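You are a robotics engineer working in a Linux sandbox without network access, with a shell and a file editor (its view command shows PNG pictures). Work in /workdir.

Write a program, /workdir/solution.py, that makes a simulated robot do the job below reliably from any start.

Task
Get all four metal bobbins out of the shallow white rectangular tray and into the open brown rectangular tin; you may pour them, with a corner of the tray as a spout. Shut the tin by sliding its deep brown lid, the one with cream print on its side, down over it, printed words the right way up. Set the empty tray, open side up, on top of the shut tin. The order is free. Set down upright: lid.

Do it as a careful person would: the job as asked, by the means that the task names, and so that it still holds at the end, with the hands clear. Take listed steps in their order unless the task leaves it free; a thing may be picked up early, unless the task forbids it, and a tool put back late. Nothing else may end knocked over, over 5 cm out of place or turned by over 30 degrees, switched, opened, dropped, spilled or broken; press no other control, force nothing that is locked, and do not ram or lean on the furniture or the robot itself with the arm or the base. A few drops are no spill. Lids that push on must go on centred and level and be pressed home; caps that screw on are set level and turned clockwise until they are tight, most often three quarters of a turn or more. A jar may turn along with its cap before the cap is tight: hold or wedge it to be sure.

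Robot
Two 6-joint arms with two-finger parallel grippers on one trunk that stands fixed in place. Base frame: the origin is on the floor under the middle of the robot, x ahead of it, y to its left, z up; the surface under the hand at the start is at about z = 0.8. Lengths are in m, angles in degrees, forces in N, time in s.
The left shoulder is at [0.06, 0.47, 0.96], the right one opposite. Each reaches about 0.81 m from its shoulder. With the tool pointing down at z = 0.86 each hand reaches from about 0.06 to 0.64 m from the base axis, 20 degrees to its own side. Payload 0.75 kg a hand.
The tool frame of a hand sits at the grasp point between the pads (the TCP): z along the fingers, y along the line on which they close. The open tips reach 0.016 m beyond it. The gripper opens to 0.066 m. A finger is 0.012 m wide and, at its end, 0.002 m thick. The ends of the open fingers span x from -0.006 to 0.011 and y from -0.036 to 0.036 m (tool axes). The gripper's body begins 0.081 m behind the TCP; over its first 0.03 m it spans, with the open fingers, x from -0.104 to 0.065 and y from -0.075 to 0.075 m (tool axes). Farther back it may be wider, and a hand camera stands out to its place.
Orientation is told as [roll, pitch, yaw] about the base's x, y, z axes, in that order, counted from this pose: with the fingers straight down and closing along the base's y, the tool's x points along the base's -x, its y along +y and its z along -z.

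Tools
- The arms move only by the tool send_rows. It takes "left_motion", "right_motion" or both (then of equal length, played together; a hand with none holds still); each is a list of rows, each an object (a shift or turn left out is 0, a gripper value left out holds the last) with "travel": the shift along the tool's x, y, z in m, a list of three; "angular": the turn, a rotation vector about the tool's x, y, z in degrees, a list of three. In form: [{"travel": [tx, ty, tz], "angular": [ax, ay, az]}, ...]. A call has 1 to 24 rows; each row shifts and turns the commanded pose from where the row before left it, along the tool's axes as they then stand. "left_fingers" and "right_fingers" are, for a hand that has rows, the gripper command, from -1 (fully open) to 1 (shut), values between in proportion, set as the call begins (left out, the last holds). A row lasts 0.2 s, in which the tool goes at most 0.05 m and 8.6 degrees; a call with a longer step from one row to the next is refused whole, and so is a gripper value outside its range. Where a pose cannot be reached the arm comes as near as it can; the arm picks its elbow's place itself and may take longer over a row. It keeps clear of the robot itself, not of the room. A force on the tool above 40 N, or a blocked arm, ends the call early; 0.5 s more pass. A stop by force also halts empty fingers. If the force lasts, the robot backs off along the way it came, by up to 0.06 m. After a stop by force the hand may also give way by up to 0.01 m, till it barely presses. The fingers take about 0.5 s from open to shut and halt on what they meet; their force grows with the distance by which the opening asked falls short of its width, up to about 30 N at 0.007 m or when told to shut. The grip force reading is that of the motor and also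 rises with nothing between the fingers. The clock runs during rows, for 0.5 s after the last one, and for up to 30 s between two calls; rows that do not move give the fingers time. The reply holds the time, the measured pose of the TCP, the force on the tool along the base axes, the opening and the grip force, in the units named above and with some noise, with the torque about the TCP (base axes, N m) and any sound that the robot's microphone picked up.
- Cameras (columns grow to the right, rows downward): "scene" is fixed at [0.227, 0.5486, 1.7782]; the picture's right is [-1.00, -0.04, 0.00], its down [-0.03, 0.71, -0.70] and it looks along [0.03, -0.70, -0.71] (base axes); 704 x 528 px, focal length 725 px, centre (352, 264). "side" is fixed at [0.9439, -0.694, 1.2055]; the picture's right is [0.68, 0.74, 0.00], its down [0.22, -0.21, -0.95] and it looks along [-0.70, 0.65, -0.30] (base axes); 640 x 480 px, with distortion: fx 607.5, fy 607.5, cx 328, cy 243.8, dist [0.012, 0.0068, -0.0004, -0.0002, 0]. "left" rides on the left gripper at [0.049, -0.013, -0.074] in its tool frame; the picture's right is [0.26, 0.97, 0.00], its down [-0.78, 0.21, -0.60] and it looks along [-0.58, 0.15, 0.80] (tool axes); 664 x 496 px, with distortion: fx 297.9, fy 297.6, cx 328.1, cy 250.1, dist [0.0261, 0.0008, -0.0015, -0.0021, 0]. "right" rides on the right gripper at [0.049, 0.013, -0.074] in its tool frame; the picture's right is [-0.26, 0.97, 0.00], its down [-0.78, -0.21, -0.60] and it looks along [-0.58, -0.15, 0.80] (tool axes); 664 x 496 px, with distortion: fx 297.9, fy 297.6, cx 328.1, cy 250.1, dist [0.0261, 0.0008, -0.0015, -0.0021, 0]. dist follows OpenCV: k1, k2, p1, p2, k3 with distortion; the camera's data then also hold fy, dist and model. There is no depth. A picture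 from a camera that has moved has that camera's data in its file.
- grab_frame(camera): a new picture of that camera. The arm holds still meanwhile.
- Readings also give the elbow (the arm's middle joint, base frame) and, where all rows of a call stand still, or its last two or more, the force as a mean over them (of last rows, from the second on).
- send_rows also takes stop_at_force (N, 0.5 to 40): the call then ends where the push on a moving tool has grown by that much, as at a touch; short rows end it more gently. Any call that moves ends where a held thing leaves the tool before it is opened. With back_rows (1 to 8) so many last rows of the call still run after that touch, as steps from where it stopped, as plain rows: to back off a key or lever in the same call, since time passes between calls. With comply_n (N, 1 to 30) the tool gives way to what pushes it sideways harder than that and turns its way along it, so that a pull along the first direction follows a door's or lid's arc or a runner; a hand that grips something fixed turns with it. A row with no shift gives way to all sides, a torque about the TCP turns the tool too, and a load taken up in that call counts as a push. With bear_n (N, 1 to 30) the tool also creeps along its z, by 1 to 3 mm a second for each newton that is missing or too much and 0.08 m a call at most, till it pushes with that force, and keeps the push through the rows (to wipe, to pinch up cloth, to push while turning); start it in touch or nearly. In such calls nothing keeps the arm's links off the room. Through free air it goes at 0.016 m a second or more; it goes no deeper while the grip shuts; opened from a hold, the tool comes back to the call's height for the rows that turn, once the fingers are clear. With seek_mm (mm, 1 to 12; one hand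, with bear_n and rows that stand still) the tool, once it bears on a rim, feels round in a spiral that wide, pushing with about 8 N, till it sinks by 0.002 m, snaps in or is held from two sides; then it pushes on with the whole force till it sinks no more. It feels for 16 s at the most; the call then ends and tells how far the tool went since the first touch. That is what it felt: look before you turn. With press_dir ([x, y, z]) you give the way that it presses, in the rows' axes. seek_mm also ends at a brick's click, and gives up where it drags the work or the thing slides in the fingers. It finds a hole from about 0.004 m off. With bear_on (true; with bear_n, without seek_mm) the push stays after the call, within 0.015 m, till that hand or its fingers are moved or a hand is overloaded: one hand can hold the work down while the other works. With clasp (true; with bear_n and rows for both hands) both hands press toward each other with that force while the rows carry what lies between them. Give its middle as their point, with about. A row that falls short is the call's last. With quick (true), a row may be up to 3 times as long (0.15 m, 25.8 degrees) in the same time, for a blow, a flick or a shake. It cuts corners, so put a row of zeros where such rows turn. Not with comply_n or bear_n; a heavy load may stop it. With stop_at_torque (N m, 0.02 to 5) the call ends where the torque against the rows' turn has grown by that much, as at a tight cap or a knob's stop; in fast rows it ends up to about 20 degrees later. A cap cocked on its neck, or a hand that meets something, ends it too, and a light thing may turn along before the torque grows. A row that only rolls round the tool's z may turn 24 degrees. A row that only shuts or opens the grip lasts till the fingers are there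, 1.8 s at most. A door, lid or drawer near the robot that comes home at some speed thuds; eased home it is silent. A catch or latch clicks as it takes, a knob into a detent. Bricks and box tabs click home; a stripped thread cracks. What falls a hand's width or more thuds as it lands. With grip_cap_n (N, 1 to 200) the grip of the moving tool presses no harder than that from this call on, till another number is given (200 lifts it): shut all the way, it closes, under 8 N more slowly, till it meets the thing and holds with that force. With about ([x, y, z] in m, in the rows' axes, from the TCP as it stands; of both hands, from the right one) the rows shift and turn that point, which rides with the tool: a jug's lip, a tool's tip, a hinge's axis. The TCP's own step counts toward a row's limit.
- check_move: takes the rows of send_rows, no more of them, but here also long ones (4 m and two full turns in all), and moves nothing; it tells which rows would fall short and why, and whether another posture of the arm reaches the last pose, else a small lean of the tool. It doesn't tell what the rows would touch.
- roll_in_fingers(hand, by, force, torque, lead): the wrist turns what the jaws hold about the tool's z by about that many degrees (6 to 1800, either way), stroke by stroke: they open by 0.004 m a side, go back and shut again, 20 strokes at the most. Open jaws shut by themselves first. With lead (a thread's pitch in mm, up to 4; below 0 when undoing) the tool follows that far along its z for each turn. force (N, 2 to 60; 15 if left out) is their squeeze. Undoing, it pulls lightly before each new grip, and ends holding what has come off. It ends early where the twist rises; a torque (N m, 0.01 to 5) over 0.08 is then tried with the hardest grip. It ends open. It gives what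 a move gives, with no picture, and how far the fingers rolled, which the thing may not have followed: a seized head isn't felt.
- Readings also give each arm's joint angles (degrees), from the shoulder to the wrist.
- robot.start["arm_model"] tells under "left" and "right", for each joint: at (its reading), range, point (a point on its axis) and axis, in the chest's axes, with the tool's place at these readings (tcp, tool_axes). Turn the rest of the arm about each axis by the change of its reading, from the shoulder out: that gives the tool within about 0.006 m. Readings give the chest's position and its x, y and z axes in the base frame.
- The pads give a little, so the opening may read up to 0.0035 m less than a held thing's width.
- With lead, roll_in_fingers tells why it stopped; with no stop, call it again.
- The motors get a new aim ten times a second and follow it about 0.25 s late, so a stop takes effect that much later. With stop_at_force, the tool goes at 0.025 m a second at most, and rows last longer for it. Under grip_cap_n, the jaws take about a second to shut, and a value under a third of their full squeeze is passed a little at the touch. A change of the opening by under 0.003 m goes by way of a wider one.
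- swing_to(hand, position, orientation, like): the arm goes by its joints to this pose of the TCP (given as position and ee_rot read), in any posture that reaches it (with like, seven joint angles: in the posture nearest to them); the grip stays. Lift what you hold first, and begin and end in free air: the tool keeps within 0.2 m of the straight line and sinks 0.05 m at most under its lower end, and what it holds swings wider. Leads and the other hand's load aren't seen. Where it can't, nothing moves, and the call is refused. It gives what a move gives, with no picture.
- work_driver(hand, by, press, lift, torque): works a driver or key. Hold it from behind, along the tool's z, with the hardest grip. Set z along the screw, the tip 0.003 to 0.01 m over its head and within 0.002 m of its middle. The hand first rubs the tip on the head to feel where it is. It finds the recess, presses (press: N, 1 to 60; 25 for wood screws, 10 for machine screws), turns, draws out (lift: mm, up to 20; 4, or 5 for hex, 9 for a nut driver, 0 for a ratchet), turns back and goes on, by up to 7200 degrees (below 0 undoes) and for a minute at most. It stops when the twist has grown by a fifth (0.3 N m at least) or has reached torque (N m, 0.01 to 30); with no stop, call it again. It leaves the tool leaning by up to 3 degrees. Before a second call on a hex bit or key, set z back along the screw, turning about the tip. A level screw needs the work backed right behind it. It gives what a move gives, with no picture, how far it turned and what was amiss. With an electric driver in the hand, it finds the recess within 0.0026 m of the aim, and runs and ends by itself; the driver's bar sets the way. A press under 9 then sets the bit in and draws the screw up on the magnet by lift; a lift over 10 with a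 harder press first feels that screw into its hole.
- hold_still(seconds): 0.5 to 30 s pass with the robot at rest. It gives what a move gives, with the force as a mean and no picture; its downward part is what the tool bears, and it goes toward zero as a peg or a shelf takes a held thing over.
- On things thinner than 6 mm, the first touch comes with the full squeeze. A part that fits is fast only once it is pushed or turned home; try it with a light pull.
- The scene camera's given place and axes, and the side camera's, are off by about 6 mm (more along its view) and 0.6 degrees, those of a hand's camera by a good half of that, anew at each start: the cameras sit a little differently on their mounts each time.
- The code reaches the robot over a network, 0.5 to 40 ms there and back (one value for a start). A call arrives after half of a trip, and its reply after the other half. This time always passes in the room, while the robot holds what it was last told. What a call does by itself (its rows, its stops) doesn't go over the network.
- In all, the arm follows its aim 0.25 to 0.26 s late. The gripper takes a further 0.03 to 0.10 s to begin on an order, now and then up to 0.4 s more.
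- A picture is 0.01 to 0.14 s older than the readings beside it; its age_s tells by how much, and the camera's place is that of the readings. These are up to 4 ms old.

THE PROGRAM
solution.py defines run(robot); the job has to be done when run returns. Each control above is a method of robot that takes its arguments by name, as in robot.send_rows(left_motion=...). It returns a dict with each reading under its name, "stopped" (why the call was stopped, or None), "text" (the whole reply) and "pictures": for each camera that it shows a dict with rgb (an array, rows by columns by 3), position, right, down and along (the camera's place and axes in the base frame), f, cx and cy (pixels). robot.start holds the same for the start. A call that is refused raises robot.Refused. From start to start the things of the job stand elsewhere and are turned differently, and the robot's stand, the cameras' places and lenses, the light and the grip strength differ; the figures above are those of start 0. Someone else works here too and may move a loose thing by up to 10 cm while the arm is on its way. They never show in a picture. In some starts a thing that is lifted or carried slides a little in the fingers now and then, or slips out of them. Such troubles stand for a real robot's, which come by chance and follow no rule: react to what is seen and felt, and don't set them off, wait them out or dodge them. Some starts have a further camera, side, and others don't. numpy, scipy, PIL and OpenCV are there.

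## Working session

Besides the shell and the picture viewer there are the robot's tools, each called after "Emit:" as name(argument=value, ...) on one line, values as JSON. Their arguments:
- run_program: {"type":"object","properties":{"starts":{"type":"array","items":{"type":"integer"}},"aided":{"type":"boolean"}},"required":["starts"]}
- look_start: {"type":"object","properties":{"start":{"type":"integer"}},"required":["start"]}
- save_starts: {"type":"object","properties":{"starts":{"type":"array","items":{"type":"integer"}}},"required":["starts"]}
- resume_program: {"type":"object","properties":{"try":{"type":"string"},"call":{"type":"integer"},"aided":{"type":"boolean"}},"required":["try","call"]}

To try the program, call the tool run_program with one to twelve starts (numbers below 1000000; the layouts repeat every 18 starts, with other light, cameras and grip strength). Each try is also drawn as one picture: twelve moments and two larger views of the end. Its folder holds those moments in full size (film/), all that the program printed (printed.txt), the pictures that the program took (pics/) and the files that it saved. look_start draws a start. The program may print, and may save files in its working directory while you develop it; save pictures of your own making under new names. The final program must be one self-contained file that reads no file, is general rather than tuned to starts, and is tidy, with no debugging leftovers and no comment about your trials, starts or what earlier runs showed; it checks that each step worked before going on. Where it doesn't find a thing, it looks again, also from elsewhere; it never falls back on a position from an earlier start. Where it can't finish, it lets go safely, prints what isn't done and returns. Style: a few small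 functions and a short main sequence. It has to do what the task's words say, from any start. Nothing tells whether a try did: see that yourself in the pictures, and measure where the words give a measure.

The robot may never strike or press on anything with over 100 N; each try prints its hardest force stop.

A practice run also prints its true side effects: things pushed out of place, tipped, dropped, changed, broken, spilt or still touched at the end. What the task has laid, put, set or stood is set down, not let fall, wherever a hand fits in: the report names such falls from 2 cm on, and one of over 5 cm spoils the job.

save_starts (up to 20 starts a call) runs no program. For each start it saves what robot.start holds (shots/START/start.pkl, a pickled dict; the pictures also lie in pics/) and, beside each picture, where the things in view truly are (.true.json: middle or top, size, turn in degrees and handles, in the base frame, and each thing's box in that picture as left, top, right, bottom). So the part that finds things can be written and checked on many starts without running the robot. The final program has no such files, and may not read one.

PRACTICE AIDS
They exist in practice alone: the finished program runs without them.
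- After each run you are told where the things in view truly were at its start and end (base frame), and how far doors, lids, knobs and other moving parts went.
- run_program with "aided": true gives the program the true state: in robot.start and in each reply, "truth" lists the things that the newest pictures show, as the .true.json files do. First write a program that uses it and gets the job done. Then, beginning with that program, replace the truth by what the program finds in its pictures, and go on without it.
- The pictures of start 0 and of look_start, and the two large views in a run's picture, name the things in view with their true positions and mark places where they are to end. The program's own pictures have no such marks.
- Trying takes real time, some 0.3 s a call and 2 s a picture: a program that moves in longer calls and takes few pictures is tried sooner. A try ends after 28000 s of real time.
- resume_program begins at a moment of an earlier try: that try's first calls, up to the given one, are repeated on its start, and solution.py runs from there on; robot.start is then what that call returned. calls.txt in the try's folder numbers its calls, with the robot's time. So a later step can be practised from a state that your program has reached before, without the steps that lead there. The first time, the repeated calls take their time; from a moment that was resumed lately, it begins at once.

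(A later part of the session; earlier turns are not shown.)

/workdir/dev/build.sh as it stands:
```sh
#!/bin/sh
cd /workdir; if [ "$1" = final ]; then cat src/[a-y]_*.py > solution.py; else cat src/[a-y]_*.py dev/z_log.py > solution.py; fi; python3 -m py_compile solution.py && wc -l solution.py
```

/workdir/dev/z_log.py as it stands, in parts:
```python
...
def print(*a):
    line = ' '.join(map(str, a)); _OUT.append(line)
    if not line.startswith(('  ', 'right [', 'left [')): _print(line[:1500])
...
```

Emit:
run_program(starts=[2000,2001,2002,2003,2004,2005,2006,2007,2008,2009,2010,2011])

```text
start 2000: the program ran to its end; ended at 344 s after 254 calls; force stops 0; side effects: none; picture: runs/030_start2000/film.png
truly, at the start (base frame, m): full bobbin middle [0.363, 0.263, 0.809], turned -90.0 degrees; accessory tin middle [0.298, 0.047, 0.837], turned 100.0 degrees; empty bobbin middle [0.363, 0.213, 0.809], turned -90.0 degrees; empty bobbin middle [0.397, 0.213, 0.809], turned -90.0 degrees; full bobbin middle [0.397, 0.263, 0.809], turned -90.0 degrees; accessory tin lid middle [0.482, -0.124, 0.837], turned 78.0 degrees; bobbin tray middle [0.38, 0.238, 0.806], turned -90.0 degrees; leather strap middle [0.575, 0.303, 0.801], turned -95.0 degrees; leather strap middle [0.58, 0.363, 0.801], turned -86.0 degrees; leather tab middle [0.56, 0.243, 0.801], turned -83.0 degrees; heavy thread spool middle [0.67, 0.203, 0.822], turned -90.0 degrees; repair ticket middle [0.734, 0.465, 0.801]
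truly, at the end (base frame, m): accessory tin middle [0.302, 0.053, 0.837], turned 100.0 degrees; accessory tin lid middle [0.302, 0.052, 0.842], turned 100.0 degrees; bobbin tray middle [0.302, 0.054, 0.885], turned -80.0 degrees; leather wax tin middle [0.56, -0.45, 0.811], turned -90.0 degrees; leather strap middle [0.58, 0.363, 0.801], turned -86.0 degrees; leather strap middle [0.575, 0.303, 0.801], turned -95.0 degrees; sponge middle [0.57, -0.58, 0.816]; leather panel middle [0.57, -0.3, 0.801], turned -87.0 degrees; leather tab middle [0.56, 0.243, 0.801], turned -83.0 degrees
the fingers missed the bobbin

start 2001: the program ran to its end; ended at 804 s after 563 calls; force stops 0; side effects: none; picture: runs/030_start2001/film.png
truly, at the start (base frame, m): full bobbin middle [0.363, 0.26, 0.809], turned -90.0 degrees; accessory tin middle [0.441, 0.055, 0.837], turned 59.0 degrees; empty bobbin middle [0.363, 0.21, 0.809], turned -90.0 degrees; empty bobbin middle [0.397, 0.21, 0.809], turned -90.0 degrees; full bobbin middle [0.397, 0.26, 0.809], turned -90.0 degrees; accessory tin lid middle [0.382, -0.185, 0.837], turned -98.0 degrees; bobbin tray middle [0.38, 0.235, 0.806], turned -90.0 degrees; leather tab middle [0.56, 0.24, 0.801], turned -83.0 degrees; leather strap middle [0.575, 0.3, 0.801], turned -95.0 degrees; leather strap middle [0.58, 0.36, 0.801], turned -86.0 degrees; heavy thread spool middle [0.67, 0.2, 0.822], turned -90.0 degrees
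truly, at the end (base frame, m): accessory tin middle [0.443, 0.095, 0.837], turned 59.0 degrees; accessory tin lid middle [0.442, 0.094, 0.842], turned -121.0 degrees; bobbin tray middle [0.38, 0.242, 0.806], turned -90.0 degrees; leather wax tin middle [0.56, -0.45, 0.811], turned -90.0 degrees; sponge middle [0.57, -0.58, 0.816]; leather panel middle [0.57, -0.3, 0.801], turned -87.0 degrees; leather strap middle [0.58, 0.36, 0.801], turned -86.0 degrees; leather strap middle [0.575, 0.3, 0.801], turned -95.0 degrees; leather tab middle [0.56, 0.24, 0.801], turned -83.0 degrees
truly, parts that move: folding knee lever arm turns from 0 (shut) to 80 (open) degrees: -0 at the start, -0 to -0 on the way, -0 at the end; desk lamp lower arm turns from -12 (shut) to 35 (open) degrees: 0 at the start, 0 to 0 on the way, 0 at the end; desk lamp swivel turns from -70 (shut) to 70 (open) degrees: 0 at the start, 0 to 0 on the way, 0 at the end; stitch width slider slides from 0 (shut) to 62 (open) mm: 0 at the start, 0 to 0 on the way, 0 at the end; clutch knob turns from 0 (shut) to 60 (open) degrees: 0 at the start, 0 to 0 on the way, 0 at the end; hand wheel turns from 0 (shut) to 360 (open) degrees: 0 at the start, 0 to 0 on the way, 0 at the end; stitch length lever turns from 0 (shut) to 56 (open) degrees: 0 at the start, 0 to 0 on the way, 0 at the end
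the fingers missed the bobbin
stopped in row 6 (right hand): the held thing left the tool; the commanded pose is now the measured one
the right hand met something
the right hand met something
the right hand met something
the right arm fell short
the right hand met something
the tin is not to be found
the lid is not to be found
the lid is not to be found
the lid has been moved
the lid has been moved
the lid has been moved
not done: shut the tin
not done: stack the tray

start 2002: the program ran to its end; ended at 307 s after 231 calls; force stops 0; side effects: none; picture: runs/030_start2002/film.png
truly, at the start (base frame, m): full bobbin middle [0.363, 0.117, 0.809], turned -90.0 degrees; accessory tin middle [0.432, -0.048, 0.837], turned -150.0 degrees; empty bobbin middle [0.363, 0.067, 0.809], turned -90.0 degrees; empty bobbin middle [0.397, 0.067, 0.809], turned -90.0 degrees; full bobbin middle [0.397, 0.117, 0.809], turned -90.0 degrees; accessory tin lid middle [0.414, -0.22, 0.837], turned 129.0 degrees; bobbin tray middle [0.38, 0.092, 0.806], turned -90.0 degrees; leather tab middle [0.56, 0.097, 0.801], turned -83.0 degrees; leather panel middle [0.57, -0.25, 0.801], turned -87.0 degrees; leather strap middle [0.575, 0.157, 0.801], turned -95.0 degrees; leather strap middle [0.58, 0.217, 0.801], turned -86.0 degrees
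truly, at the end (base frame, m): accessory tin middle [0.432, -0.04, 0.837], turned -150.0 degrees; accessory tin lid middle [0.433, -0.04, 0.842], turned -150.0 degrees; bobbin tray middle [0.434, -0.041, 0.885], turned -149.0 degrees; leather wax tin middle [0.56, -0.4, 0.811], turned -90.0 degrees; sponge middle [0.57, -0.53, 0.816]; leather panel middle [0.57, -0.25, 0.801], turned -87.0 degrees; leather strap middle [0.58, 0.217, 0.801], turned -86.0 degrees

start 2003: the program ran to its end; ended at 311 s after 231 calls; force stops 0; side effects: none; picture: runs/030_start2003/film.png
truly, at the start (base frame, m): full bobbin middle [0.363, 0.226, 0.809], turned -90.0 degrees; accessory tin middle [0.365, -0.013, 0.837], turned -28.0 degrees; empty bobbin middle [0.363, 0.176, 0.809], turned -90.0 degrees; empty bobbin middle [0.397, 0.176, 0.809], turned -90.0 degrees; full bobbin middle [0.397, 0.226, 0.809], turned -90.0 degrees; accessory tin lid middle [0.441, -0.279, 0.837], turned -17.0 degrees; bobbin tray middle [0.38, 0.201, 0.806], turned -90.0 degrees; leather tab middle [0.56, 0.206, 0.801], turned -83.0 degrees; leather strap middle [0.575, 0.266, 0.801], turned -95.0 degrees; leather strap middle [0.58, 0.326, 0.801], turned -86.0 degrees; heavy thread spool middle [0.67, 0.166, 0.822], turned -90.0 degrees
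truly, at the end (base frame, m): accessory tin middle [0.364, -0.003, 0.837], turned -28.0 degrees; accessory tin lid middle [0.364, -0.002, 0.842], turned -28.0 degrees; bobbin tray middle [0.366, -0.004, 0.885], turned 152.0 degrees; leather wax tin middle [0.56, -0.5, 0.811], turned -90.0 degrees; leather panel middle [0.57, -0.35, 0.801], turned -87.0 degrees; leather strap middle [0.58, 0.326, 0.801], turned -86.0 degrees; leather strap middle [0.575, 0.266, 0.801], turned -95.0 degrees; leather tab middle [0.56, 0.206, 0.801], turned -83.0 degrees; sponge middle [0.57, -0.63, 0.816]

start 2004: the program ran to its end; ended at 339 s after 262 calls; force stops 0; side effects: none; picture: runs/030_start2004/film.png
truly, at the start (base frame, m): full bobbin middle [0.285, 0.085, 0.809], turned -90.0 degrees; accessory tin middle [0.412, -0.218, 0.837], turned 43.0 degrees; empty bobbin middle [0.285, 0.035, 0.809], turned -90.0 degrees; empty bobbin middle [0.319, 0.035, 0.809], turned -90.0 degrees; full bobbin middle [0.319, 0.085, 0.809], turned -90.0 degrees; accessory tin lid middle [0.343, -0.411, 0.837], turned 17.0 degrees; bobbin tray middle [0.302, 0.06, 0.806], turned -90.0 degrees; leather tab middle [0.482, 0.065, 0.801], turned -83.0 degrees; leather strap middle [0.497, 0.125, 0.801], turned -95.0 degrees; leather panel middle [0.57, -0.4, 0.801], turned -87.0 degrees; leather strap middle [0.502, 0.185, 0.801], turned -86.0 degrees; heavy thread spool middle [0.592, 0.025, 0.822], turned -90.0 degrees; leather wax tin middle [0.56, -0.55, 0.811], turned -90.0 degrees
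truly, at the end (base frame, m): full bobbin middle [0.422, -0.214, 0.82], turned -153.0 degrees; accessory tin middle [0.414, -0.226, 0.837], turned 43.0 degrees; empty bobbin middle [0.404, -0.236, 0.809], turned -136.0 degrees; empty bobbin middle [0.426, -0.217, 0.809], turned -138.0 degrees; full bobbin middle [0.402, -0.235, 0.82], turned -151.0 degrees; accessory tin lid middle [0.415, -0.226, 0.842], turned 43.0 degrees; bobbin tray middle [0.416, -0.226, 0.885], turned -137.0 degrees; leather panel middle [0.57, -0.4, 0.801], turned -87.0 degrees; leather wax tin middle [0.56, -0.55, 0.811], turned -90.0 degrees; leather strap middle [0.502, 0.185, 0.801], turned -86.0 degrees

start 2005: the program ran to its end; ended at 304 s after 232 calls; force stops 0; side effects: none; picture: runs/030_start2005/film.png
truly, at the start (base frame, m): full bobbin middle [0.293, 0.135, 0.809], turned -90.0 degrees; accessory tin middle [0.421, 0.003, 0.837], turned -110.0 degrees; empty bobbin middle [0.293, 0.085, 0.809], turned -90.0 degrees; empty bobbin middle [0.327, 0.085, 0.809], turned -90.0 degrees; full bobbin middle [0.327, 0.135, 0.809], turned -90.0 degrees; accessory tin lid middle [0.392, -0.233, 0.837], turned 134.0 degrees; bobbin tray middle [0.31, 0.11, 0.806], turned -90.0 degrees; leather tab middle [0.49, 0.115, 0.801], turned -83.0 degrees; leather strap middle [0.505, 0.175, 0.801], turned -95.0 degrees; leather strap middle [0.51, 0.235, 0.801], turned -86.0 degrees; heavy thread spool middle [0.6, 0.075, 0.822], turned -90.0 degrees; leather panel middle [0.62, -0.35, 0.801], turned -87.0 degrees
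truly, at the end (base frame, m): accessory tin middle [0.431, 0.004, 0.837], turned -109.0 degrees; accessory tin lid middle [0.431, 0.005, 0.842], turned -110.0 degrees; bobbin tray middle [0.433, 0.005, 0.885], turned -109.0 degrees; leather strap middle [0.51, 0.235, 0.801], turned -86.0 degrees; leather wax tin middle [0.61, -0.5, 0.811], turned -90.0 degrees; leather panel middle [0.62, -0.35, 0.801], turned -87.0 degrees; leather strap middle [0.505, 0.175, 0.801], turned -95.0 degrees

start 2006: the program ran to its end; ended at 305 s after 229 calls; force stops 0; side effects: none; picture: runs/030_start2006/film.png
truly, at the start (base frame, m): full bobbin middle [0.363, 0.186, 0.809], turned -90.0 degrees; accessory tin middle [0.399, 0.031, 0.837], turned 89.0 degrees; empty bobbin middle [0.363, 0.136, 0.809], turned -90.0 degrees; empty bobbin middle [0.397, 0.136, 0.809], turned -90.0 degrees; full bobbin middle [0.397, 0.186, 0.809], turned -90.0 degrees; accessory tin lid middle [0.404, -0.162, 0.837], turned 115.0 degrees; bobbin tray middle [0.38, 0.161, 0.806], turned -90.0 degrees; leather tab middle [0.56, 0.166, 0.801], turned -83.0 degrees; leather strap middle [0.575, 0.226, 0.801], turned -95.0 degrees; leather strap middle [0.58, 0.286, 0.801], turned -86.0 degrees; heavy thread spool middle [0.67, 0.126, 0.822], turned -90.0 degrees
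truly, at the end (base frame, m): accessory tin middle [0.407, 0.038, 0.837], turned 89.0 degrees; accessory tin lid middle [0.407, 0.039, 0.842], turned 89.0 degrees; bobbin tray middle [0.409, 0.038, 0.885], turned -90.0 degrees; leather wax tin middle [0.56, -0.5, 0.811], turned -90.0 degrees; leather panel middle [0.57, -0.35, 0.801], turned -87.0 degrees; leather strap middle [0.58, 0.286, 0.801], turned -86.0 degrees; sponge middle [0.57, -0.63, 0.816]; leather strap middle [0.575, 0.226, 0.801], turned -95.0 degrees

start 2007: the program ran to its end; ended at 331 s after 259 calls; force stops 0; side effects: none; picture: runs/030_start2007/film.png
truly, at the start (base frame, m): full bobbin middle [0.363, 0.206, 0.809], turned -90.0 degrees; accessory tin middle [0.433, -0.012, 0.837], turned -171.0 degrees; empty bobbin middle [0.363, 0.156, 0.809], turned -90.0 degrees; empty bobbin middle [0.397, 0.156, 0.809], turned -90.0 degrees; full bobbin middle [0.397, 0.206, 0.809], turned -90.0 degrees; accessory tin lid middle [0.398, -0.2, 0.837], turned -147.0 degrees; bobbin tray middle [0.38, 0.181, 0.806], turned -90.0 degrees; leather tab middle [0.56, 0.186, 0.801], turned -83.0 degrees; leather strap middle [0.575, 0.246, 0.801], turned -95.0 degrees; leather strap middle [0.58, 0.306, 0.801], turned -86.0 degrees
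truly, at the end (base frame, m): accessory tin middle [0.427, -0.003, 0.837], turned -171.0 degrees; accessory tin lid middle [0.427, -0.003, 0.842], turned -171.0 degrees; bobbin tray middle [0.429, -0.005, 0.885], turned -172.0 degrees; leather panel middle [0.57, -0.4, 0.801], turned -87.0 degrees; leather wax tin middle [0.56, -0.55, 0.811], turned -90.0 degrees; leather strap middle [0.58, 0.306, 0.801], turned -86.0 degrees; leather strap middle [0.575, 0.246, 0.801], turned -95.0 degrees; leather tab middle [0.56, 0.186, 0.801], turned -83.0 degrees
truly, parts that move: knee lever turns from 0 (shut) to 12 (open) degrees: -0 at the start, -0 to -0 on the way, -0 at the end
stopped in row 8 (left hand): the held thing left the tool; the commanded pose is now the measured one

start 2008: the program ran to its end; ended at 274 s after 220 calls; force stops 0; side effects: none; picture: runs/030_start2008/film.png
truly, at the start (base frame, m): full bobbin middle [0.413, -0.017, 0.809], turned -90.0 degrees; accessory tin middle [0.37, -0.166, 0.837], turned 148.0 degrees; empty bobbin middle [0.413, -0.067, 0.809], turned -90.0 degrees; empty bobbin middle [0.447, -0.067, 0.809], turned -90.0 degrees; full bobbin middle [0.447, -0.017, 0.809], turned -90.0 degrees; accessory tin lid middle [0.355, -0.31, 0.837], turned -8.0 degrees; bobbin tray middle [0.43, -0.042, 0.806], turned -90.0 degrees; leather tab middle [0.61, -0.037, 0.801], turned -83.0 degrees; leather strap middle [0.625, 0.023, 0.801], turned -95.0 degrees; leather strap middle [0.63, 0.083, 0.801], turned -86.0 degrees
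truly, at the end (base frame, m): full bobbin middle [0.36, -0.149, 0.82], turned -31.0 degrees; accessory tin middle [0.371, -0.158, 0.837], turned 148.0 degrees; full bobbin middle [0.383, -0.165, 0.82], turned -62.0 degrees; accessory tin lid middle [0.37, -0.157, 0.842], turned -32.0 degrees; bobbin tray middle [0.369, -0.159, 0.885], turned 148.0 degrees; leather wax tin middle [0.61, -0.5, 0.811], turned -90.0 degrees; leather panel middle [0.62, -0.35, 0.801], turned -87.0 degrees

start 2009: the program ran to its end; ended at 277 s after 222 calls; force stops 0; side effects: none; picture: runs/030_start2009/film.png
truly, at the start (base frame, m): full bobbin middle [0.363, -0.006, 0.809], turned -90.0 degrees; accessory tin middle [0.275, -0.243, 0.837], turned 59.0 degrees; empty bobbin middle [0.363, -0.056, 0.809], turned -90.0 degrees; empty bobbin middle [0.397, -0.056, 0.809], turned -90.0 degrees; full bobbin middle [0.397, -0.006, 0.809], turned -90.0 degrees; accessory tin lid middle [0.467, -0.346, 0.837], turned -88.0 degrees; bobbin tray middle [0.38, -0.031, 0.806], turned -90.0 degrees; repair ticket middle [0.734, 0.465, 0.801]; folding knee lever arm middle [0.701, 0.678, 0.851], turned to -0.0 degrees (shut 0.0, open 80.0); clutch knob middle [0.81, 0.615, 1.038], turned to 0.0 degrees (shut 0.0, open 60.0); hand wheel middle [0.81, 0.634, 1.037], turned to 0.0 degrees (shut 0.0, open 360.0)
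truly, at the end (base frame, m): accessory tin lid middle [0.28, -0.251, 0.842], turned -121.0 degrees; bobbin tray middle [0.283, -0.253, 0.885], turned -121.0 degrees; leather wax tin middle [0.56, -0.45, 0.811], turned -90.0 degrees; sponge middle [0.57, -0.58, 0.816]; leather panel middle [0.57, -0.3, 0.801], turned -87.0 degrees
truly, parts that move: folding knee lever arm turns from 0 (shut) to 80 (open) degrees: -0 at the start, -0 to -0 on the way, -0 at the end; clutch knob turns from 0 (shut) to 60 (open) degrees: 0 at the start, 0 to 0 on the way, 0 at the end; hand wheel turns from 0 (shut) to 360 (open) degrees: 0 at the start, 0 to 0 on the way, 0 at the end

start 2010: the program ran to its end; ended at 291 s after 218 calls; force stops 0; side effects: none; picture: runs/030_start2010/film.png
truly, at the start (base frame, m): full bobbin middle [0.263, 0.085, 0.809], turned -90.0 degrees; accessory tin middle [0.379, -0.069, 0.837], turned 133.0 degrees; empty bobbin middle [0.263, 0.035, 0.809], turned -90.0 degrees; empty bobbin middle [0.297, 0.035, 0.809], turned -90.0 degrees; full bobbin middle [0.297, 0.085, 0.809], turned -90.0 degrees; accessory tin lid middle [0.333, -0.317, 0.837], turned 69.0 degrees; bobbin tray middle [0.28, 0.06, 0.806], turned -90.0 degrees; leather tab middle [0.46, 0.065, 0.801], turned -83.0 degrees; leather strap middle [0.475, 0.125, 0.801], turned -95.0 degrees; leather strap middle [0.48, 0.185, 0.801], turned -86.0 degrees; heavy thread spool middle [0.57, 0.025, 0.822], turned -90.0 degrees
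truly, at the end (base frame, m): full bobbin middle [0.379, -0.057, 0.82], turned -64.0 degrees; accessory tin middle [0.388, -0.066, 0.837], turned 133.0 degrees; empty bobbin middle [0.378, -0.056, 0.809], turned -63.0 degrees; empty bobbin middle [0.399, -0.077, 0.809], turned -47.0 degrees; full bobbin middle [0.394, -0.081, 0.82], turned -79.0 degrees; accessory tin lid middle [0.388, -0.067, 0.842], turned 132.0 degrees; bobbin tray middle [0.389, -0.066, 0.885], turned -48.0 degrees; leather panel middle [0.57, -0.4, 0.801], turned -87.0 degrees; leather wax tin middle [0.56, -0.55, 0.811], turned -90.0 degrees; leather strap middle [0.48, 0.185, 0.801], turned -86.0 degrees

start 2011: the program ran to its end; ended at 278 s after 219 calls; force stops 0; side effects: none; picture: runs/030_start2011/film.png
truly, at the start (base frame, m): full bobbin middle [0.413, -0.024, 0.809], turned -90.0 degrees; accessory tin middle [0.466, -0.186, 0.837], turned 84.0 degrees; empty bobbin middle [0.413, -0.074, 0.809], turned -90.0 degrees; empty bobbin middle [0.447, -0.074, 0.809], turned -90.0 degrees; full bobbin middle [0.447, -0.024, 0.809], turned -90.0 degrees; accessory tin lid middle [0.353, -0.366, 0.837], turned -1.0 degrees; bobbin tray middle [0.43, -0.049, 0.806], turned -90.0 degrees; leather tab middle [0.61, -0.044, 0.801], turned -83.0 degrees; leather strap middle [0.625, 0.016, 0.801], turned -95.0 degrees; leather panel middle [0.62, -0.4, 0.801], turned -87.0 degrees; leather strap middle [0.63, 0.076, 0.801], turned -86.0 degrees; leather wax tin middle [0.61, -0.55, 0.811], turned -90.0 degrees
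truly, at the end (base frame, m): full bobbin middle [0.471, -0.207, 0.82], turned -111.0 degrees; accessory tin middle [0.472, -0.191, 0.837], turned 84.0 degrees; empty bobbin middle [0.473, -0.208, 0.809], turned -95.0 degrees; empty bobbin middle [0.476, -0.18, 0.809], turned -96.0 degrees; full bobbin middle [0.457, -0.181, 0.815], turned -96.0 degrees; accessory tin lid middle [0.472, -0.191, 0.842], turned 84.0 degrees; bobbin tray middle [0.476, -0.192, 0.885], turned -95.0 degrees; leather panel middle [0.62, -0.4, 0.801], turned -87.0 degrees; leather wax tin middle [0.61, -0.55, 0.811], turned -90.0 degrees
```

View /workdir/runs/030_start2001/film.png

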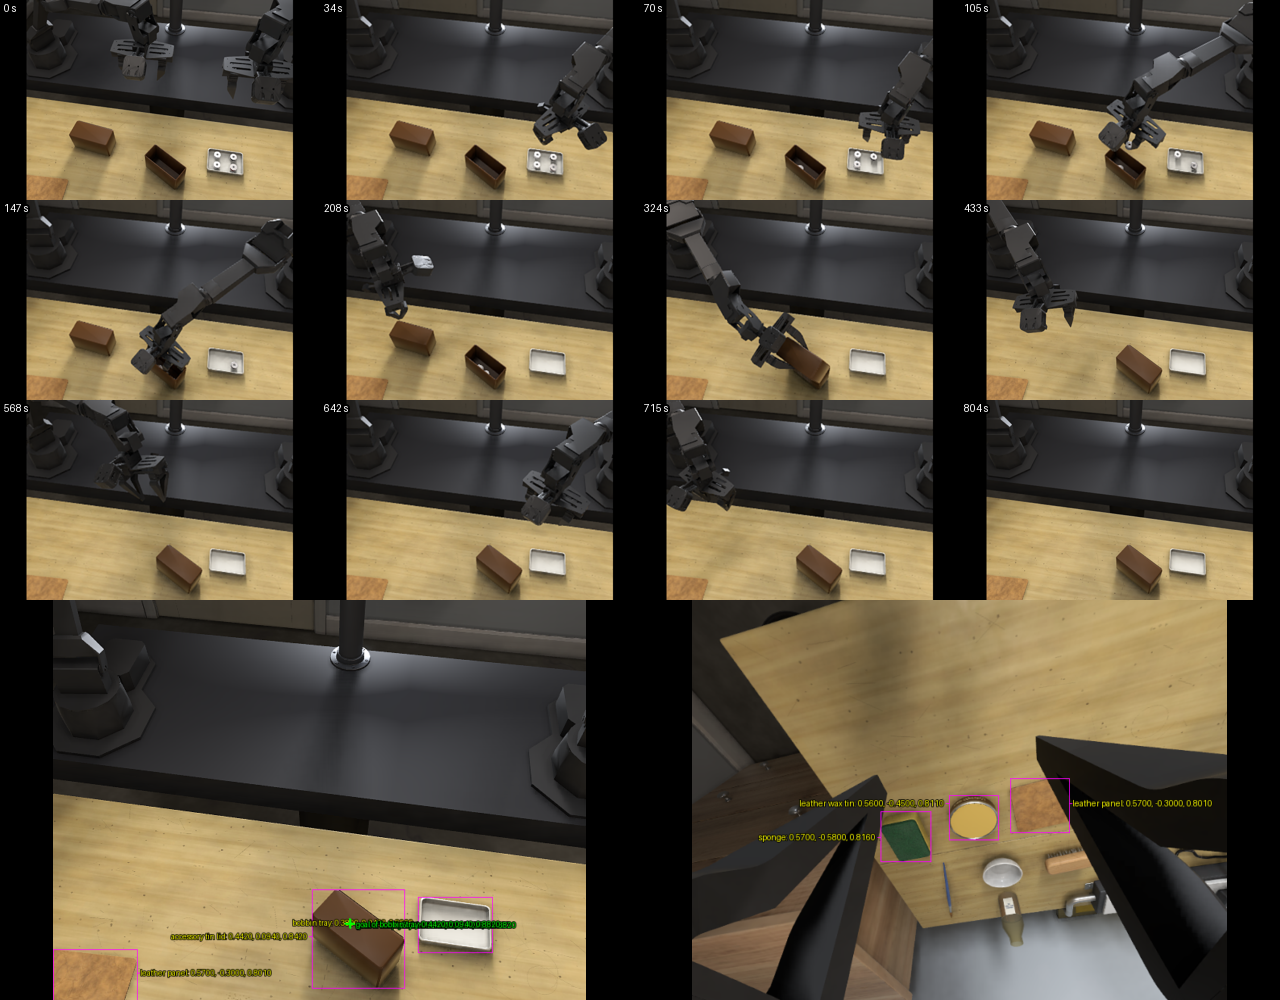

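```bash
cd /workdir; sh dev/build.sh; ls runs/030_start2001 runs/030_start2001/pics | head -20 | tr '\n' ' '
```

```text
1425 solution.py
runs/030_start2001: calls.txt film film.png pics printed.txt solution.py  runs/030_start2001/pics: 000_left.json 000_left.png 000_right.json 000_right.png 000_scene.json 000_scene.png 000_side.json 000_side.png 004_right.json 004_right.png 006_right.json 
```

Emit:
run_program(starts=[2001], aided=true)

```text
start 2001: the program ran to its end; ended at 291 s after 228 calls; force stops 0; side effects: none; picture: runs/031_start2001/film.png
truly, at the start (base frame, m): full bobbin middle [0.363, 0.26, 0.809], turned -90.0 degrees; accessory tin middle [0.441, 0.055, 0.837], turned 59.0 degrees; empty bobbin middle [0.363, 0.21, 0.809], turned -90.0 degrees; empty bobbin middle [0.397, 0.21, 0.809], turned -90.0 degrees; full bobbin middle [0.397, 0.26, 0.809], turned -90.0 degrees; accessory tin lid middle [0.382, -0.185, 0.837], turned -98.0 degrees; bobbin tray middle [0.38, 0.235, 0.806], turned -90.0 degrees; leather tab middle [0.56, 0.24, 0.801], turned -83.0 degrees; leather strap middle [0.575, 0.3, 0.801], turned -95.0 degrees; leather strap middle [0.58, 0.36, 0.801], turned -86.0 degrees; heavy thread spool middle [0.67, 0.2, 0.822], turned -90.0 degrees
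truly, at the end (base frame, m): accessory tin middle [0.452, 0.057, 0.837], turned 59.0 degrees; accessory tin lid middle [0.452, 0.058, 0.842], turned -121.0 degrees; bobbin tray middle [0.453, 0.055, 0.885], turned -121.0 degrees; leather wax tin middle [0.56, -0.45, 0.811], turned -90.0 degrees; leather strap middle [0.58, 0.36, 0.801], turned -86.0 degrees; leather strap middle [0.575, 0.3, 0.801], turned -95.0 degrees; leather panel middle [0.57, -0.3, 0.801], turned -87.0 degrees; sponge middle [0.57, -0.58, 0.816]; leather tab middle [0.56, 0.24, 0.801], turned -83.0 degrees
real 462 cpu 14 calls 228
```

```bash
cd /workdir; R=runs/030_start2001; awk '$4=="grab_frame"{printf "%s:%d ", $1,$2}' $R/calls.txt | fold -w 200; echo; ls $R/pics/*.png | sed 's/.*\///; s/.png//' | tr '\n' ' ' | cut -c300-900; cat $R/pics/$(ls $R/pics | grep right.json | sed -n 12p) | tr -d ' \n' | cut -c1-700; sed -n 170,176p $R/calls.txt
```

```text
3:6 5:8 8:15 10:18 12:23 14:28 16:33 18:35 32:51 39:57 46:66 48:69 63:87 65:90 79:105 86:111 93:120 95:123 109:139 116:145 123:153 125:156 139:171 146:177 153:186 156:192 158:197 160:202 162:207 164:2
10 178:227 180:230 192:244 194:247 201:256 203:257 227:287 238:300 240:303 252:316 254:318 277:345 279:347 308:381 310:385 312:389 314:391 339:421 341:425 343:429 345:432 346:432 347:432 351:440 353:4
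43 355:446 357:449 359:453 361:457 363:459 365:463 367:466 369:467 371:471 373:474 376:478 378:482 380:488 382:490 384:494 387:501 389:503 395:516 397:519 400:523 402:528 404:532 406:538 417:552 419:5
56 421:560 423:563 425:567 427:571 429:574 430:574 432:578 434:582 436:586 438:589 440:593 442:597 444:599 446:603 448:607 451:612 453:616 455:620 457:622 459:626 461:630 464:634 466:637 468:642 471:6
45 473:648 475:652 477:656 479:660 481:664 483:667 485:671 487:675 489:678 490:678 492:681 494:686 496:689 498:692 500:696 502:700 504:702 506:705 508:709 511:715 513:718 515:722 517:725 519:728 521:7
32 524:737 526:740 528:744 531:747 533:751 535:755 537:757 539:762 541:767 543:769 545:772 547:776 549:778 551:782 553:783 555:786 557:789 559:794 562:801 
right 194_right 209_right 211_right 224_right 227_right 234_right 236_right 262_right 274_right 276_right 289_right 291_right 316_right 318_right 349_right 351_right 353_right 355_right 382_right 384_right 386_right 388_right 389_scene 390_side 394_left 396_left 398_left 400_left 402_left 405_left 407_left 409_left 411_left 413_left 415_left 417_left 420_right 423_right 425_right 427_right 429_right 432_right 434_right 441_left 443_left 446_right 448_right 450_right 453_right 464_right 466_right 468_right 470_right 473_right 475_right 477_scene 478_side 480_left 482_left 484_left 486_left 488_l
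{"position":[0.3313,-0.0069,1.0065],"right":[-0.656,0.7241,-0.2127],"down":[0.004,0.2853,0.9584],"along":[0.7547,0.628,-0.19],"f":297.9,"cx":328.1,"cy":250.1,"fy":297.6,"dist":[0.0261,0.0008,-0.0015,-0.0021,0],"model":"radial","age_s":0.033}
170 216.7 s send_rows
171 217.8 s send_rows
172 218.7 s send_rows
173 220.4 s send_rows
174 221.6 s send_rows
175 223.3 s send_rows
176 225.2 s send_rows
```

```bash
cd /workdir; R=runs/030_start2001; ls $R/pics/*.png | sed 's/.*\///; s/.png//' | tr '\n' ' ' | cut -c200-340; python3 - <<'E'
import cv2,numpy as np,glob
R='/workdir/runs/030_start2001/pics/'
ns='192 194 209 211 224 227 234 236 262 274 276 289 291 316 318 349 351 353 355 382'.split();ims=[]
for n in ns:
    f=glob.glob(R+n+'_*.png')
    im=cv2.resize(cv2.imread(f[0]),(300,224),interpolation=cv2.INTER_AREA) if f else np.zeros((224,300,3),np.uint8);cv2.putText(im,n,(5,215),0,.7,(0,255,255),2);ims.append(im)
cv2.imwrite('/tmp/a.png',np.vstack([np.hstack(ims[i:i+5]) for i in range(0,20,5)]))
E
```

```text
ft 132_left 139_left 147_left 150_left 165_left 173_left 181_left 184_right 187_right 189_right 192_right 194_right 209_right 211_right 224_r
```

View /tmp/a.png

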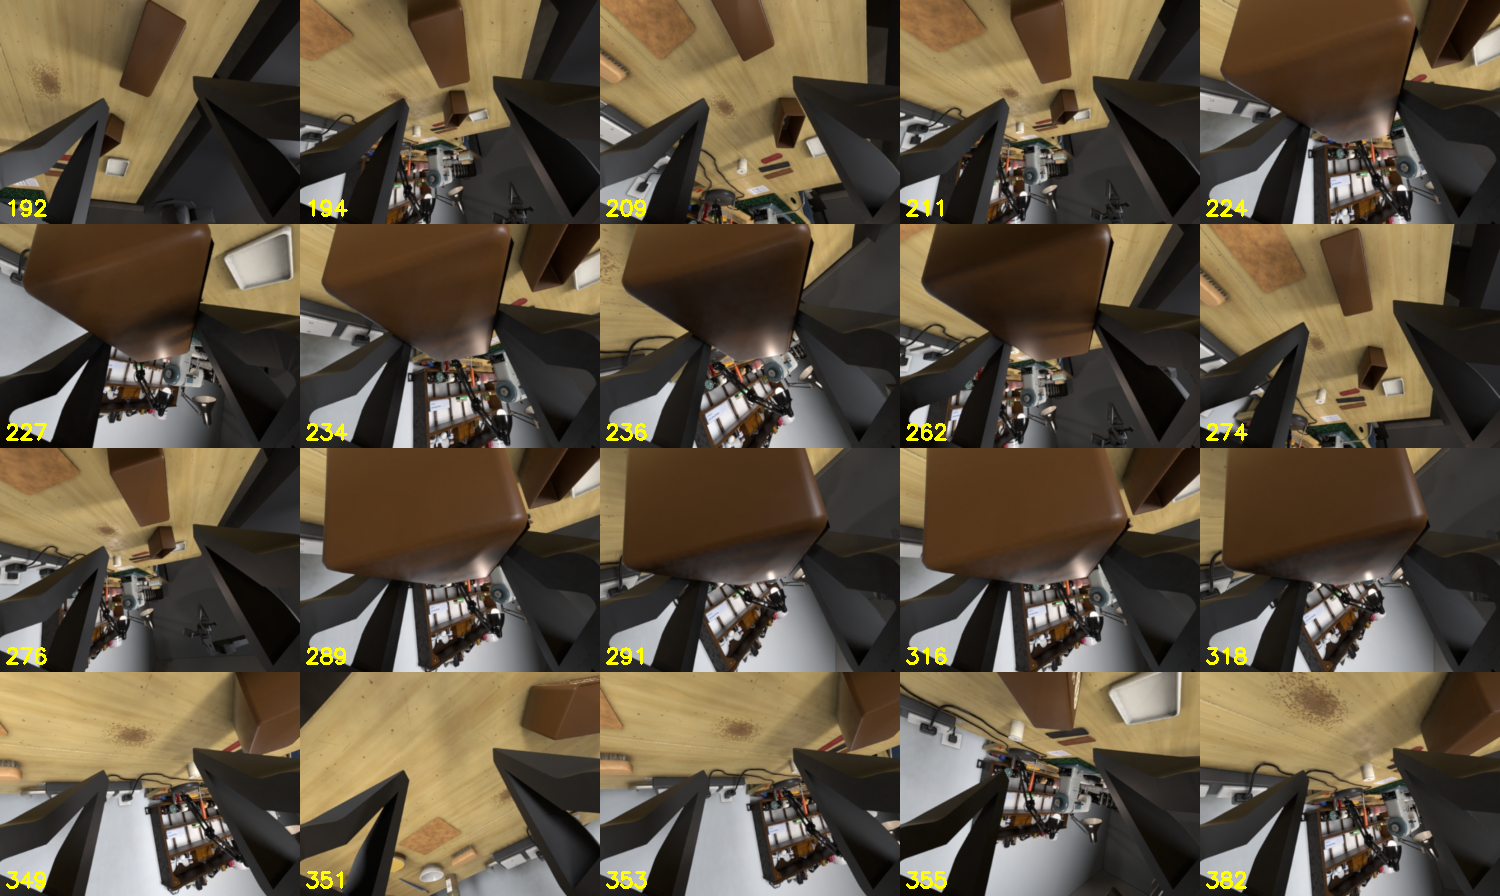

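```bash
cd /workdir; sed -n '192,201p;216,227p;268,277p;296,308p' runs/030_start2001/calls.txt | awk '{printf "%s:%s%s ", $1,$2,($4=="grab_frame"?"G":"")}'; cat > solution.py <<'E'
def run(robot):
    print(robot.start['text'].replace('\n', ' | ')[:900])
    seen = {}
    for camera in ('scene', 'side', 'right'):
        for t in robot.grab_frame(camera=camera).get('truth') or []:
            if 'tin' in t['name'] and 'wax' not in t['name']: seen[t['name']] = {k: t.get(k) for k in ('centre', 'yaw', 'tilt')}
    print(seen)
E
sed -n 1,58p src/b_arm.py | grep -n -E "LEAD|EMPTY|PINCH" 
```

```text
192:244.3G 193:247.2 194:247.2G 195:248.8 196:249.9 197:251.4 198:252.5 199:253.2 200:256.0 201:256.0G 216:273.1 217:274.7 218:275.8 219:277.1 220:278.0 221:279.3 222:280.0 223:281.5 224:282.6 225:283.5 226:287.4 227:287.4G 268:335.4 269:336.7 270:338.0 271:339.1 272:340.4 273:341.3 274:342.5 275:343.2 276:345.3 277:345.3G 296:367.9 297:369.0 298:369.9 299:370.8 300:371.7 301:372.7 302:374.6 303:375.7 304:377.0 305:378.3 306:379.3 307:381.6 308:381.6G 7:OPEN, EMPTY = .066, .001  # the widest opening, and one below which nothing is held
8:PINCH = np.array([.0025, 0, .015])  # where the fingertips meet, in the tool frame
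10:LEAD_UP = np.array([.08, .15, .15, 0, 0, .15])
11:LEAD_DOWN = np.array([-.08, -1, 0, -.1, -.1, -.15])
12:LEAD_MOST = np.array([.7, 3, 2.2, 1.2, 1.5, 1])
25:    return pose(place, lean) @ spin(yaw) @ FLIP @ pose(-PINCH)
```

Emit:
resume_program(try="030_start2001", call=197, aided=true)

```text
start 2001: the program ran to its end; ended at 251 s after 3 calls; force stops 0; side effects: spares tin lid is still touched; picture: runs/032_start2001/film.png
truly, at the start (base frame, m): full bobbin middle [0.363, 0.26, 0.809], turned -90.0 degrees; accessory tin middle [0.441, 0.055, 0.837], turned 59.0 degrees; empty bobbin middle [0.363, 0.21, 0.809], turned -90.0 degrees; empty bobbin middle [0.397, 0.21, 0.809], turned -90.0 degrees; full bobbin middle [0.397, 0.26, 0.809], turned -90.0 degrees; accessory tin lid middle [0.382, -0.185, 0.837], turned -98.0 degrees; bobbin tray middle [0.38, 0.235, 0.806], turned -90.0 degrees; leather tab middle [0.56, 0.24, 0.801], turned -83.0 degrees; leather strap middle [0.575, 0.3, 0.801], turned -95.0 degrees; leather strap middle [0.58, 0.36, 0.801], turned -86.0 degrees; heavy thread spool middle [0.67, 0.2, 0.822], turned -90.0 degrees
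truly, at the end (base frame, m): full bobbin middle [0.456, 0.059, 0.82], turned -79.0 degrees; accessory tin middle [0.441, 0.055, 0.837], turned 59.0 degrees; empty bobbin middle [0.442, 0.037, 0.82], turned -106.0 degrees; empty bobbin middle [0.455, 0.06, 0.809], turned -106.0 degrees; full bobbin middle [0.437, 0.039, 0.809], turned -121.0 degrees; accessory tin lid middle [0.413, 0.05, 0.93], turned -121.0 degrees; bobbin tray middle [0.38, 0.242, 0.806], turned -90.0 degrees; leather tab middle [0.56, 0.24, 0.801], turned -83.0 degrees; heavy thread spool middle [0.67, 0.2, 0.822], turned -90.0 degrees; leather strap middle [0.575, 0.3, 0.801], turned -95.0 degrees; leather strap middle [0.58, 0.36, 0.801], turned -86.0 degrees; leather panel middle [0.57, -0.3, 0.801], turned -87.0 degrees
time: 251.4 | left_position: [0.3256, 0.4182, 1.1053] | left_ee_rot: [-1.9, 1.8, -0.6] | left_ft_force: [-1.7, -0.1, 0.2] | left_ft_torque: [-0.01, -0.03, 0.07] | left_width: 0.0659 | left_finger_force: 0.1 | left_joint angles: [9.4, -15.3, 0.0, 97.7, 2.2, 99.1, 9.1] | left_elbow: [0.0383, 0.4736, 1.2643] | right_position: [0.3991, 0.0472, 0.9596] | right_ee_rot: [-27.8, -36.0, 71.6] | right_ft_force: [0.3, 0.7, -8.7] | right_ft_torque: [0.23, -0.02, 0.16] | right_width: 0.0572 | right_finger_force: 24.0 | right_joint angles: [64.1, 32.0, 0.0, 73.6, -36.3, 41.7, 22.2] | right_elbow: [0.1523, -0.2849, 1.1845] | right joints allow a turn about the tool's z of: [150.0, -190.0] | chest position: [-0.0001, -0.0001, 0.96] | chest axes: [[1.0, 0.0, 0.0], [0.0, 1.0, 0.0], [0.0, 0.0, 1.0]]
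{'accessory tin': {'centre': [0.441, 0.055, 0.837], 'yaw': 59.0, 'tilt': 0}, 'accessory tin lid': {'centre': [0.413, 0.05, 0.93], 'yaw': -121.0, 'tilt': 24}}
```

Emit:
resume_program(try="030_start2001", call=196, aided=true)

```text
start 2001: the program ran to its end; ended at 250 s after 3 calls; force stops 0; side effects: spares tin lid is still touched; spares tin lid does not stay where it was left; picture: runs/033_start2001/film.png
truly, at the start (base frame, m): full bobbin middle [0.363, 0.26, 0.809], turned -90.0 degrees; accessory tin middle [0.441, 0.055, 0.837], turned 59.0 degrees; empty bobbin middle [0.363, 0.21, 0.809], turned -90.0 degrees; empty bobbin middle [0.397, 0.21, 0.809], turned -90.0 degrees; full bobbin middle [0.397, 0.26, 0.809], turned -90.0 degrees; accessory tin lid middle [0.382, -0.185, 0.837], turned -98.0 degrees; bobbin tray middle [0.38, 0.235, 0.806], turned -90.0 degrees; leather tab middle [0.56, 0.24, 0.801], turned -83.0 degrees; leather strap middle [0.575, 0.3, 0.801], turned -95.0 degrees; leather strap middle [0.58, 0.36, 0.801], turned -86.0 degrees; heavy thread spool middle [0.67, 0.2, 0.822], turned -90.0 degrees
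truly, at the end (base frame, m): full bobbin middle [0.456, 0.059, 0.82], turned -79.0 degrees; accessory tin middle [0.441, 0.055, 0.837], turned 59.0 degrees; empty bobbin middle [0.442, 0.037, 0.82], turned -106.0 degrees; empty bobbin middle [0.455, 0.06, 0.809], turned -106.0 degrees; full bobbin middle [0.437, 0.039, 0.809], turned -121.0 degrees; accessory tin lid middle [0.413, 0.054, 0.929], turned -121.0 degrees; bobbin tray middle [0.38, 0.242, 0.806], turned -90.0 degrees; leather tab middle [0.56, 0.24, 0.801], turned -83.0 degrees; heavy thread spool middle [0.67, 0.2, 0.822], turned -90.0 degrees; leather strap middle [0.575, 0.3, 0.801], turned -95.0 degrees; leather strap middle [0.58, 0.36, 0.801], turned -86.0 degrees; leather panel middle [0.57, -0.3, 0.801], turned -87.0 degrees
time: 249.9 | left_position: [0.3256, 0.4182, 1.1053] | left_ee_rot: [-1.9, 1.8, -0.6] | left_ft_force: [-1.7, -0.1, 0.2] | left_ft_torque: [0.0, -0.04, 0.07] | left_width: 0.0659 | left_finger_force: 0.1 | left_joint angles: [9.4, -15.3, 0.0, 97.7, 2.2, 99.1, 9.1] | left_elbow: [0.0383, 0.4736, 1.2643] | right_position: [0.3994, 0.0504, 0.9595] | right_ee_rot: [-27.8, -36.9, 71.9] | right_ft_force: [0.5, 2.9, 6.2] | right_ft_torque: [-0.3, 0.23, -0.25] | right_width: 0.0572 | right_finger_force: 24.0 | right_joint angles: [64.1, 32.1, 0.0, 73.7, -36.8, 40.6, 22.8] | right_elbow: [0.1523, -0.2839, 1.1835] | right joints allow a turn about the tool's z of: [150.0, -190.0] | chest position: [-0.0001, -0.0001, 0.96] | chest axes: [[1.0, 0.0, 0.0], [0.0, 1.0, 0.0], [0.0, 0.0, 1.0]]
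{'accessory tin': {'centre': [0.441, 0.055, 0.837], 'yaw': 59.0, 'tilt': 0}, 'accessory tin lid': {'centre': [0.413, 0.054, 0.929], 'yaw': -121.0, 'tilt': 24}}
```

Emit:
resume_program(try="030_start2001", call=222, aided=true)

```text
start 2001: the program ran to its end; ended at 280 s after 3 calls; force stops 0; side effects: spares tin lid is still touched; picture: runs/034_start2001/film.png
truly, at the start (base frame, m): full bobbin middle [0.363, 0.26, 0.809], turned -90.0 degrees; accessory tin middle [0.441, 0.055, 0.837], turned 59.0 degrees; empty bobbin middle [0.363, 0.21, 0.809], turned -90.0 degrees; empty bobbin middle [0.397, 0.21, 0.809], turned -90.0 degrees; full bobbin middle [0.397, 0.26, 0.809], turned -90.0 degrees; accessory tin lid middle [0.382, -0.185, 0.837], turned -98.0 degrees; bobbin tray middle [0.38, 0.235, 0.806], turned -90.0 degrees; leather tab middle [0.56, 0.24, 0.801], turned -83.0 degrees; leather strap middle [0.575, 0.3, 0.801], turned -95.0 degrees; leather strap middle [0.58, 0.36, 0.801], turned -86.0 degrees; heavy thread spool middle [0.67, 0.2, 0.822], turned -90.0 degrees
truly, at the end (base frame, m): accessory tin middle [0.436, 0.062, 0.837], turned 59.0 degrees; accessory tin lid middle [0.435, 0.062, 0.875], turned -121.0 degrees; bobbin tray middle [0.38, 0.242, 0.806], turned -90.0 degrees; leather tab middle [0.56, 0.24, 0.801], turned -83.0 degrees; heavy thread spool middle [0.67, 0.2, 0.822], turned -90.0 degrees; leather strap middle [0.575, 0.3, 0.801], turned -95.0 degrees; leather strap middle [0.58, 0.36, 0.801], turned -86.0 degrees; leather panel middle [0.57, -0.3, 0.801], turned -87.0 degrees
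time: 280.0 | left_position: [0.3257, 0.4182, 1.1043] | left_ee_rot: [-1.6, 1.6, -0.8] | left_ft_force: [-0.4, 0.3, 1.0] | left_ft_torque: [-0.05, 0.09, -0.01] | left_width: 0.0659 | left_finger_force: 0.1 | left_joint angles: [9.7, -15.4, 0.0, 97.9, 1.9, 98.9, 9.1] | left_elbow: [0.0373, 0.4736, 1.2643] | right_position: [0.4344, 0.0582, 0.9104] | right_ee_rot: [0.6, -30.7, 58.3] | right_ft_force: [-1.3, -1.2, -1.5] | right_ft_torque: [0.31, -0.25, -0.03] | right_width: 0.0572 | right_finger_force: 24.0 | right_joint angles: [53.8, 43.8, 0.0, 56.4, 3.8, 49.3, -6.4] | right_elbow: [0.2083, -0.2709, 1.1365] | right joints allow a turn about the tool's z of: [180.0, -170.0] | chest position: [-0.0001, -0.0001, 0.96] | chest axes: [[1.0, 0.0, 0.0], [0.0, 1.0, 0.0], [0.0, 0.0, 1.0]]
{'accessory tin': {'centre': [0.436, 0.062, 0.837], 'yaw': 59.0, 'tilt': 0}, 'accessory tin lid': {'centre': [0.435, 0.062, 0.875], 'yaw': -121.0, 'tilt': 0}}
```

Emit:
resume_program(try="030_start2001", call=272, aided=true)

```text
start 2001: the program ran to its end; ended at 341 s after 3 calls; force stops 0; side effects: spares tin lid is still touched; picture: runs/035_start2001/film.png
truly, at the start (base frame, m): full bobbin middle [0.363, 0.26, 0.809], turned -90.0 degrees; accessory tin middle [0.441, 0.055, 0.837], turned 59.0 degrees; empty bobbin middle [0.363, 0.21, 0.809], turned -90.0 degrees; empty bobbin middle [0.397, 0.21, 0.809], turned -90.0 degrees; full bobbin middle [0.397, 0.26, 0.809], turned -90.0 degrees; accessory tin lid middle [0.382, -0.185, 0.837], turned -98.0 degrees; bobbin tray middle [0.38, 0.235, 0.806], turned -90.0 degrees; leather tab middle [0.56, 0.24, 0.801], turned -83.0 degrees; leather strap middle [0.575, 0.3, 0.801], turned -95.0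 degrees; leather strap middle [0.58, 0.36, 0.801], turned -86.0 degrees; heavy thread spool middle [0.67, 0.2, 0.822], turned -90.0 degrees
truly, at the end (base frame, m): accessory tin middle [0.433, 0.073, 0.837], turned 58.0 degrees; accessory tin lid middle [0.433, 0.072, 0.891], turned -122.0 degrees; bobbin tray middle [0.38, 0.242, 0.806], turned -90.0 degrees; leather tab middle [0.56, 0.24, 0.801], turned -83.0 degrees; heavy thread spool middle [0.67, 0.2, 0.822], turned -90.0 degrees; leather strap middle [0.575, 0.3, 0.801], turned -95.0 degrees; leather strap middle [0.58, 0.36, 0.801], turned -86.0 degrees; leather panel middle [0.57, -0.3, 0.801], turned -87.0 degrees
time: 340.9 | left_position: [0.3257, 0.4182, 1.1045] | left_ee_rot: [-1.6, 1.6, -0.8] | left_ft_force: [-1.0, 0.2, 0.5] | left_ft_torque: [-0.04, 0.01, 0.01] | left_width: 0.0659 | left_finger_force: 0.1 | left_joint angles: [9.7, -15.4, 0.0, 97.9, 1.9, 98.8, 9.2] | left_elbow: [0.0373, 0.4736, 1.2643] | right_position: [0.4314, 0.068, 0.9139] | right_ee_rot: [0.6, -39.0, 57.2] | right_ft_force: [6.8, 7.7, -7.2] | right_ft_torque: [0.32, -0.11, -0.02] | right_width: 0.0572 | right_finger_force: 24.0 | right_joint angles: [54.8, 40.3, 0.0, 65.4, 3.6, 35.5, -4.9] | right_elbow: [0.1983, -0.2769, 1.1515] | right joints allow a turn about the tool's z of: [180.0, -170.0] | chest position: [-0.0001, -0.0001, 0.96] | chest axes: [[1.0, 0.0, 0.0], [0.0, 1.0, 0.0], [0.0, 0.0, 1.0]]
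{'accessory tin': {'centre': [0.433, 0.073, 0.837], 'yaw': 58.0, 'tilt': 0}, 'accessory tin lid': {'centre': [0.433, 0.072, 0.891], 'yaw': -122.0, 'tilt': 0}}
```

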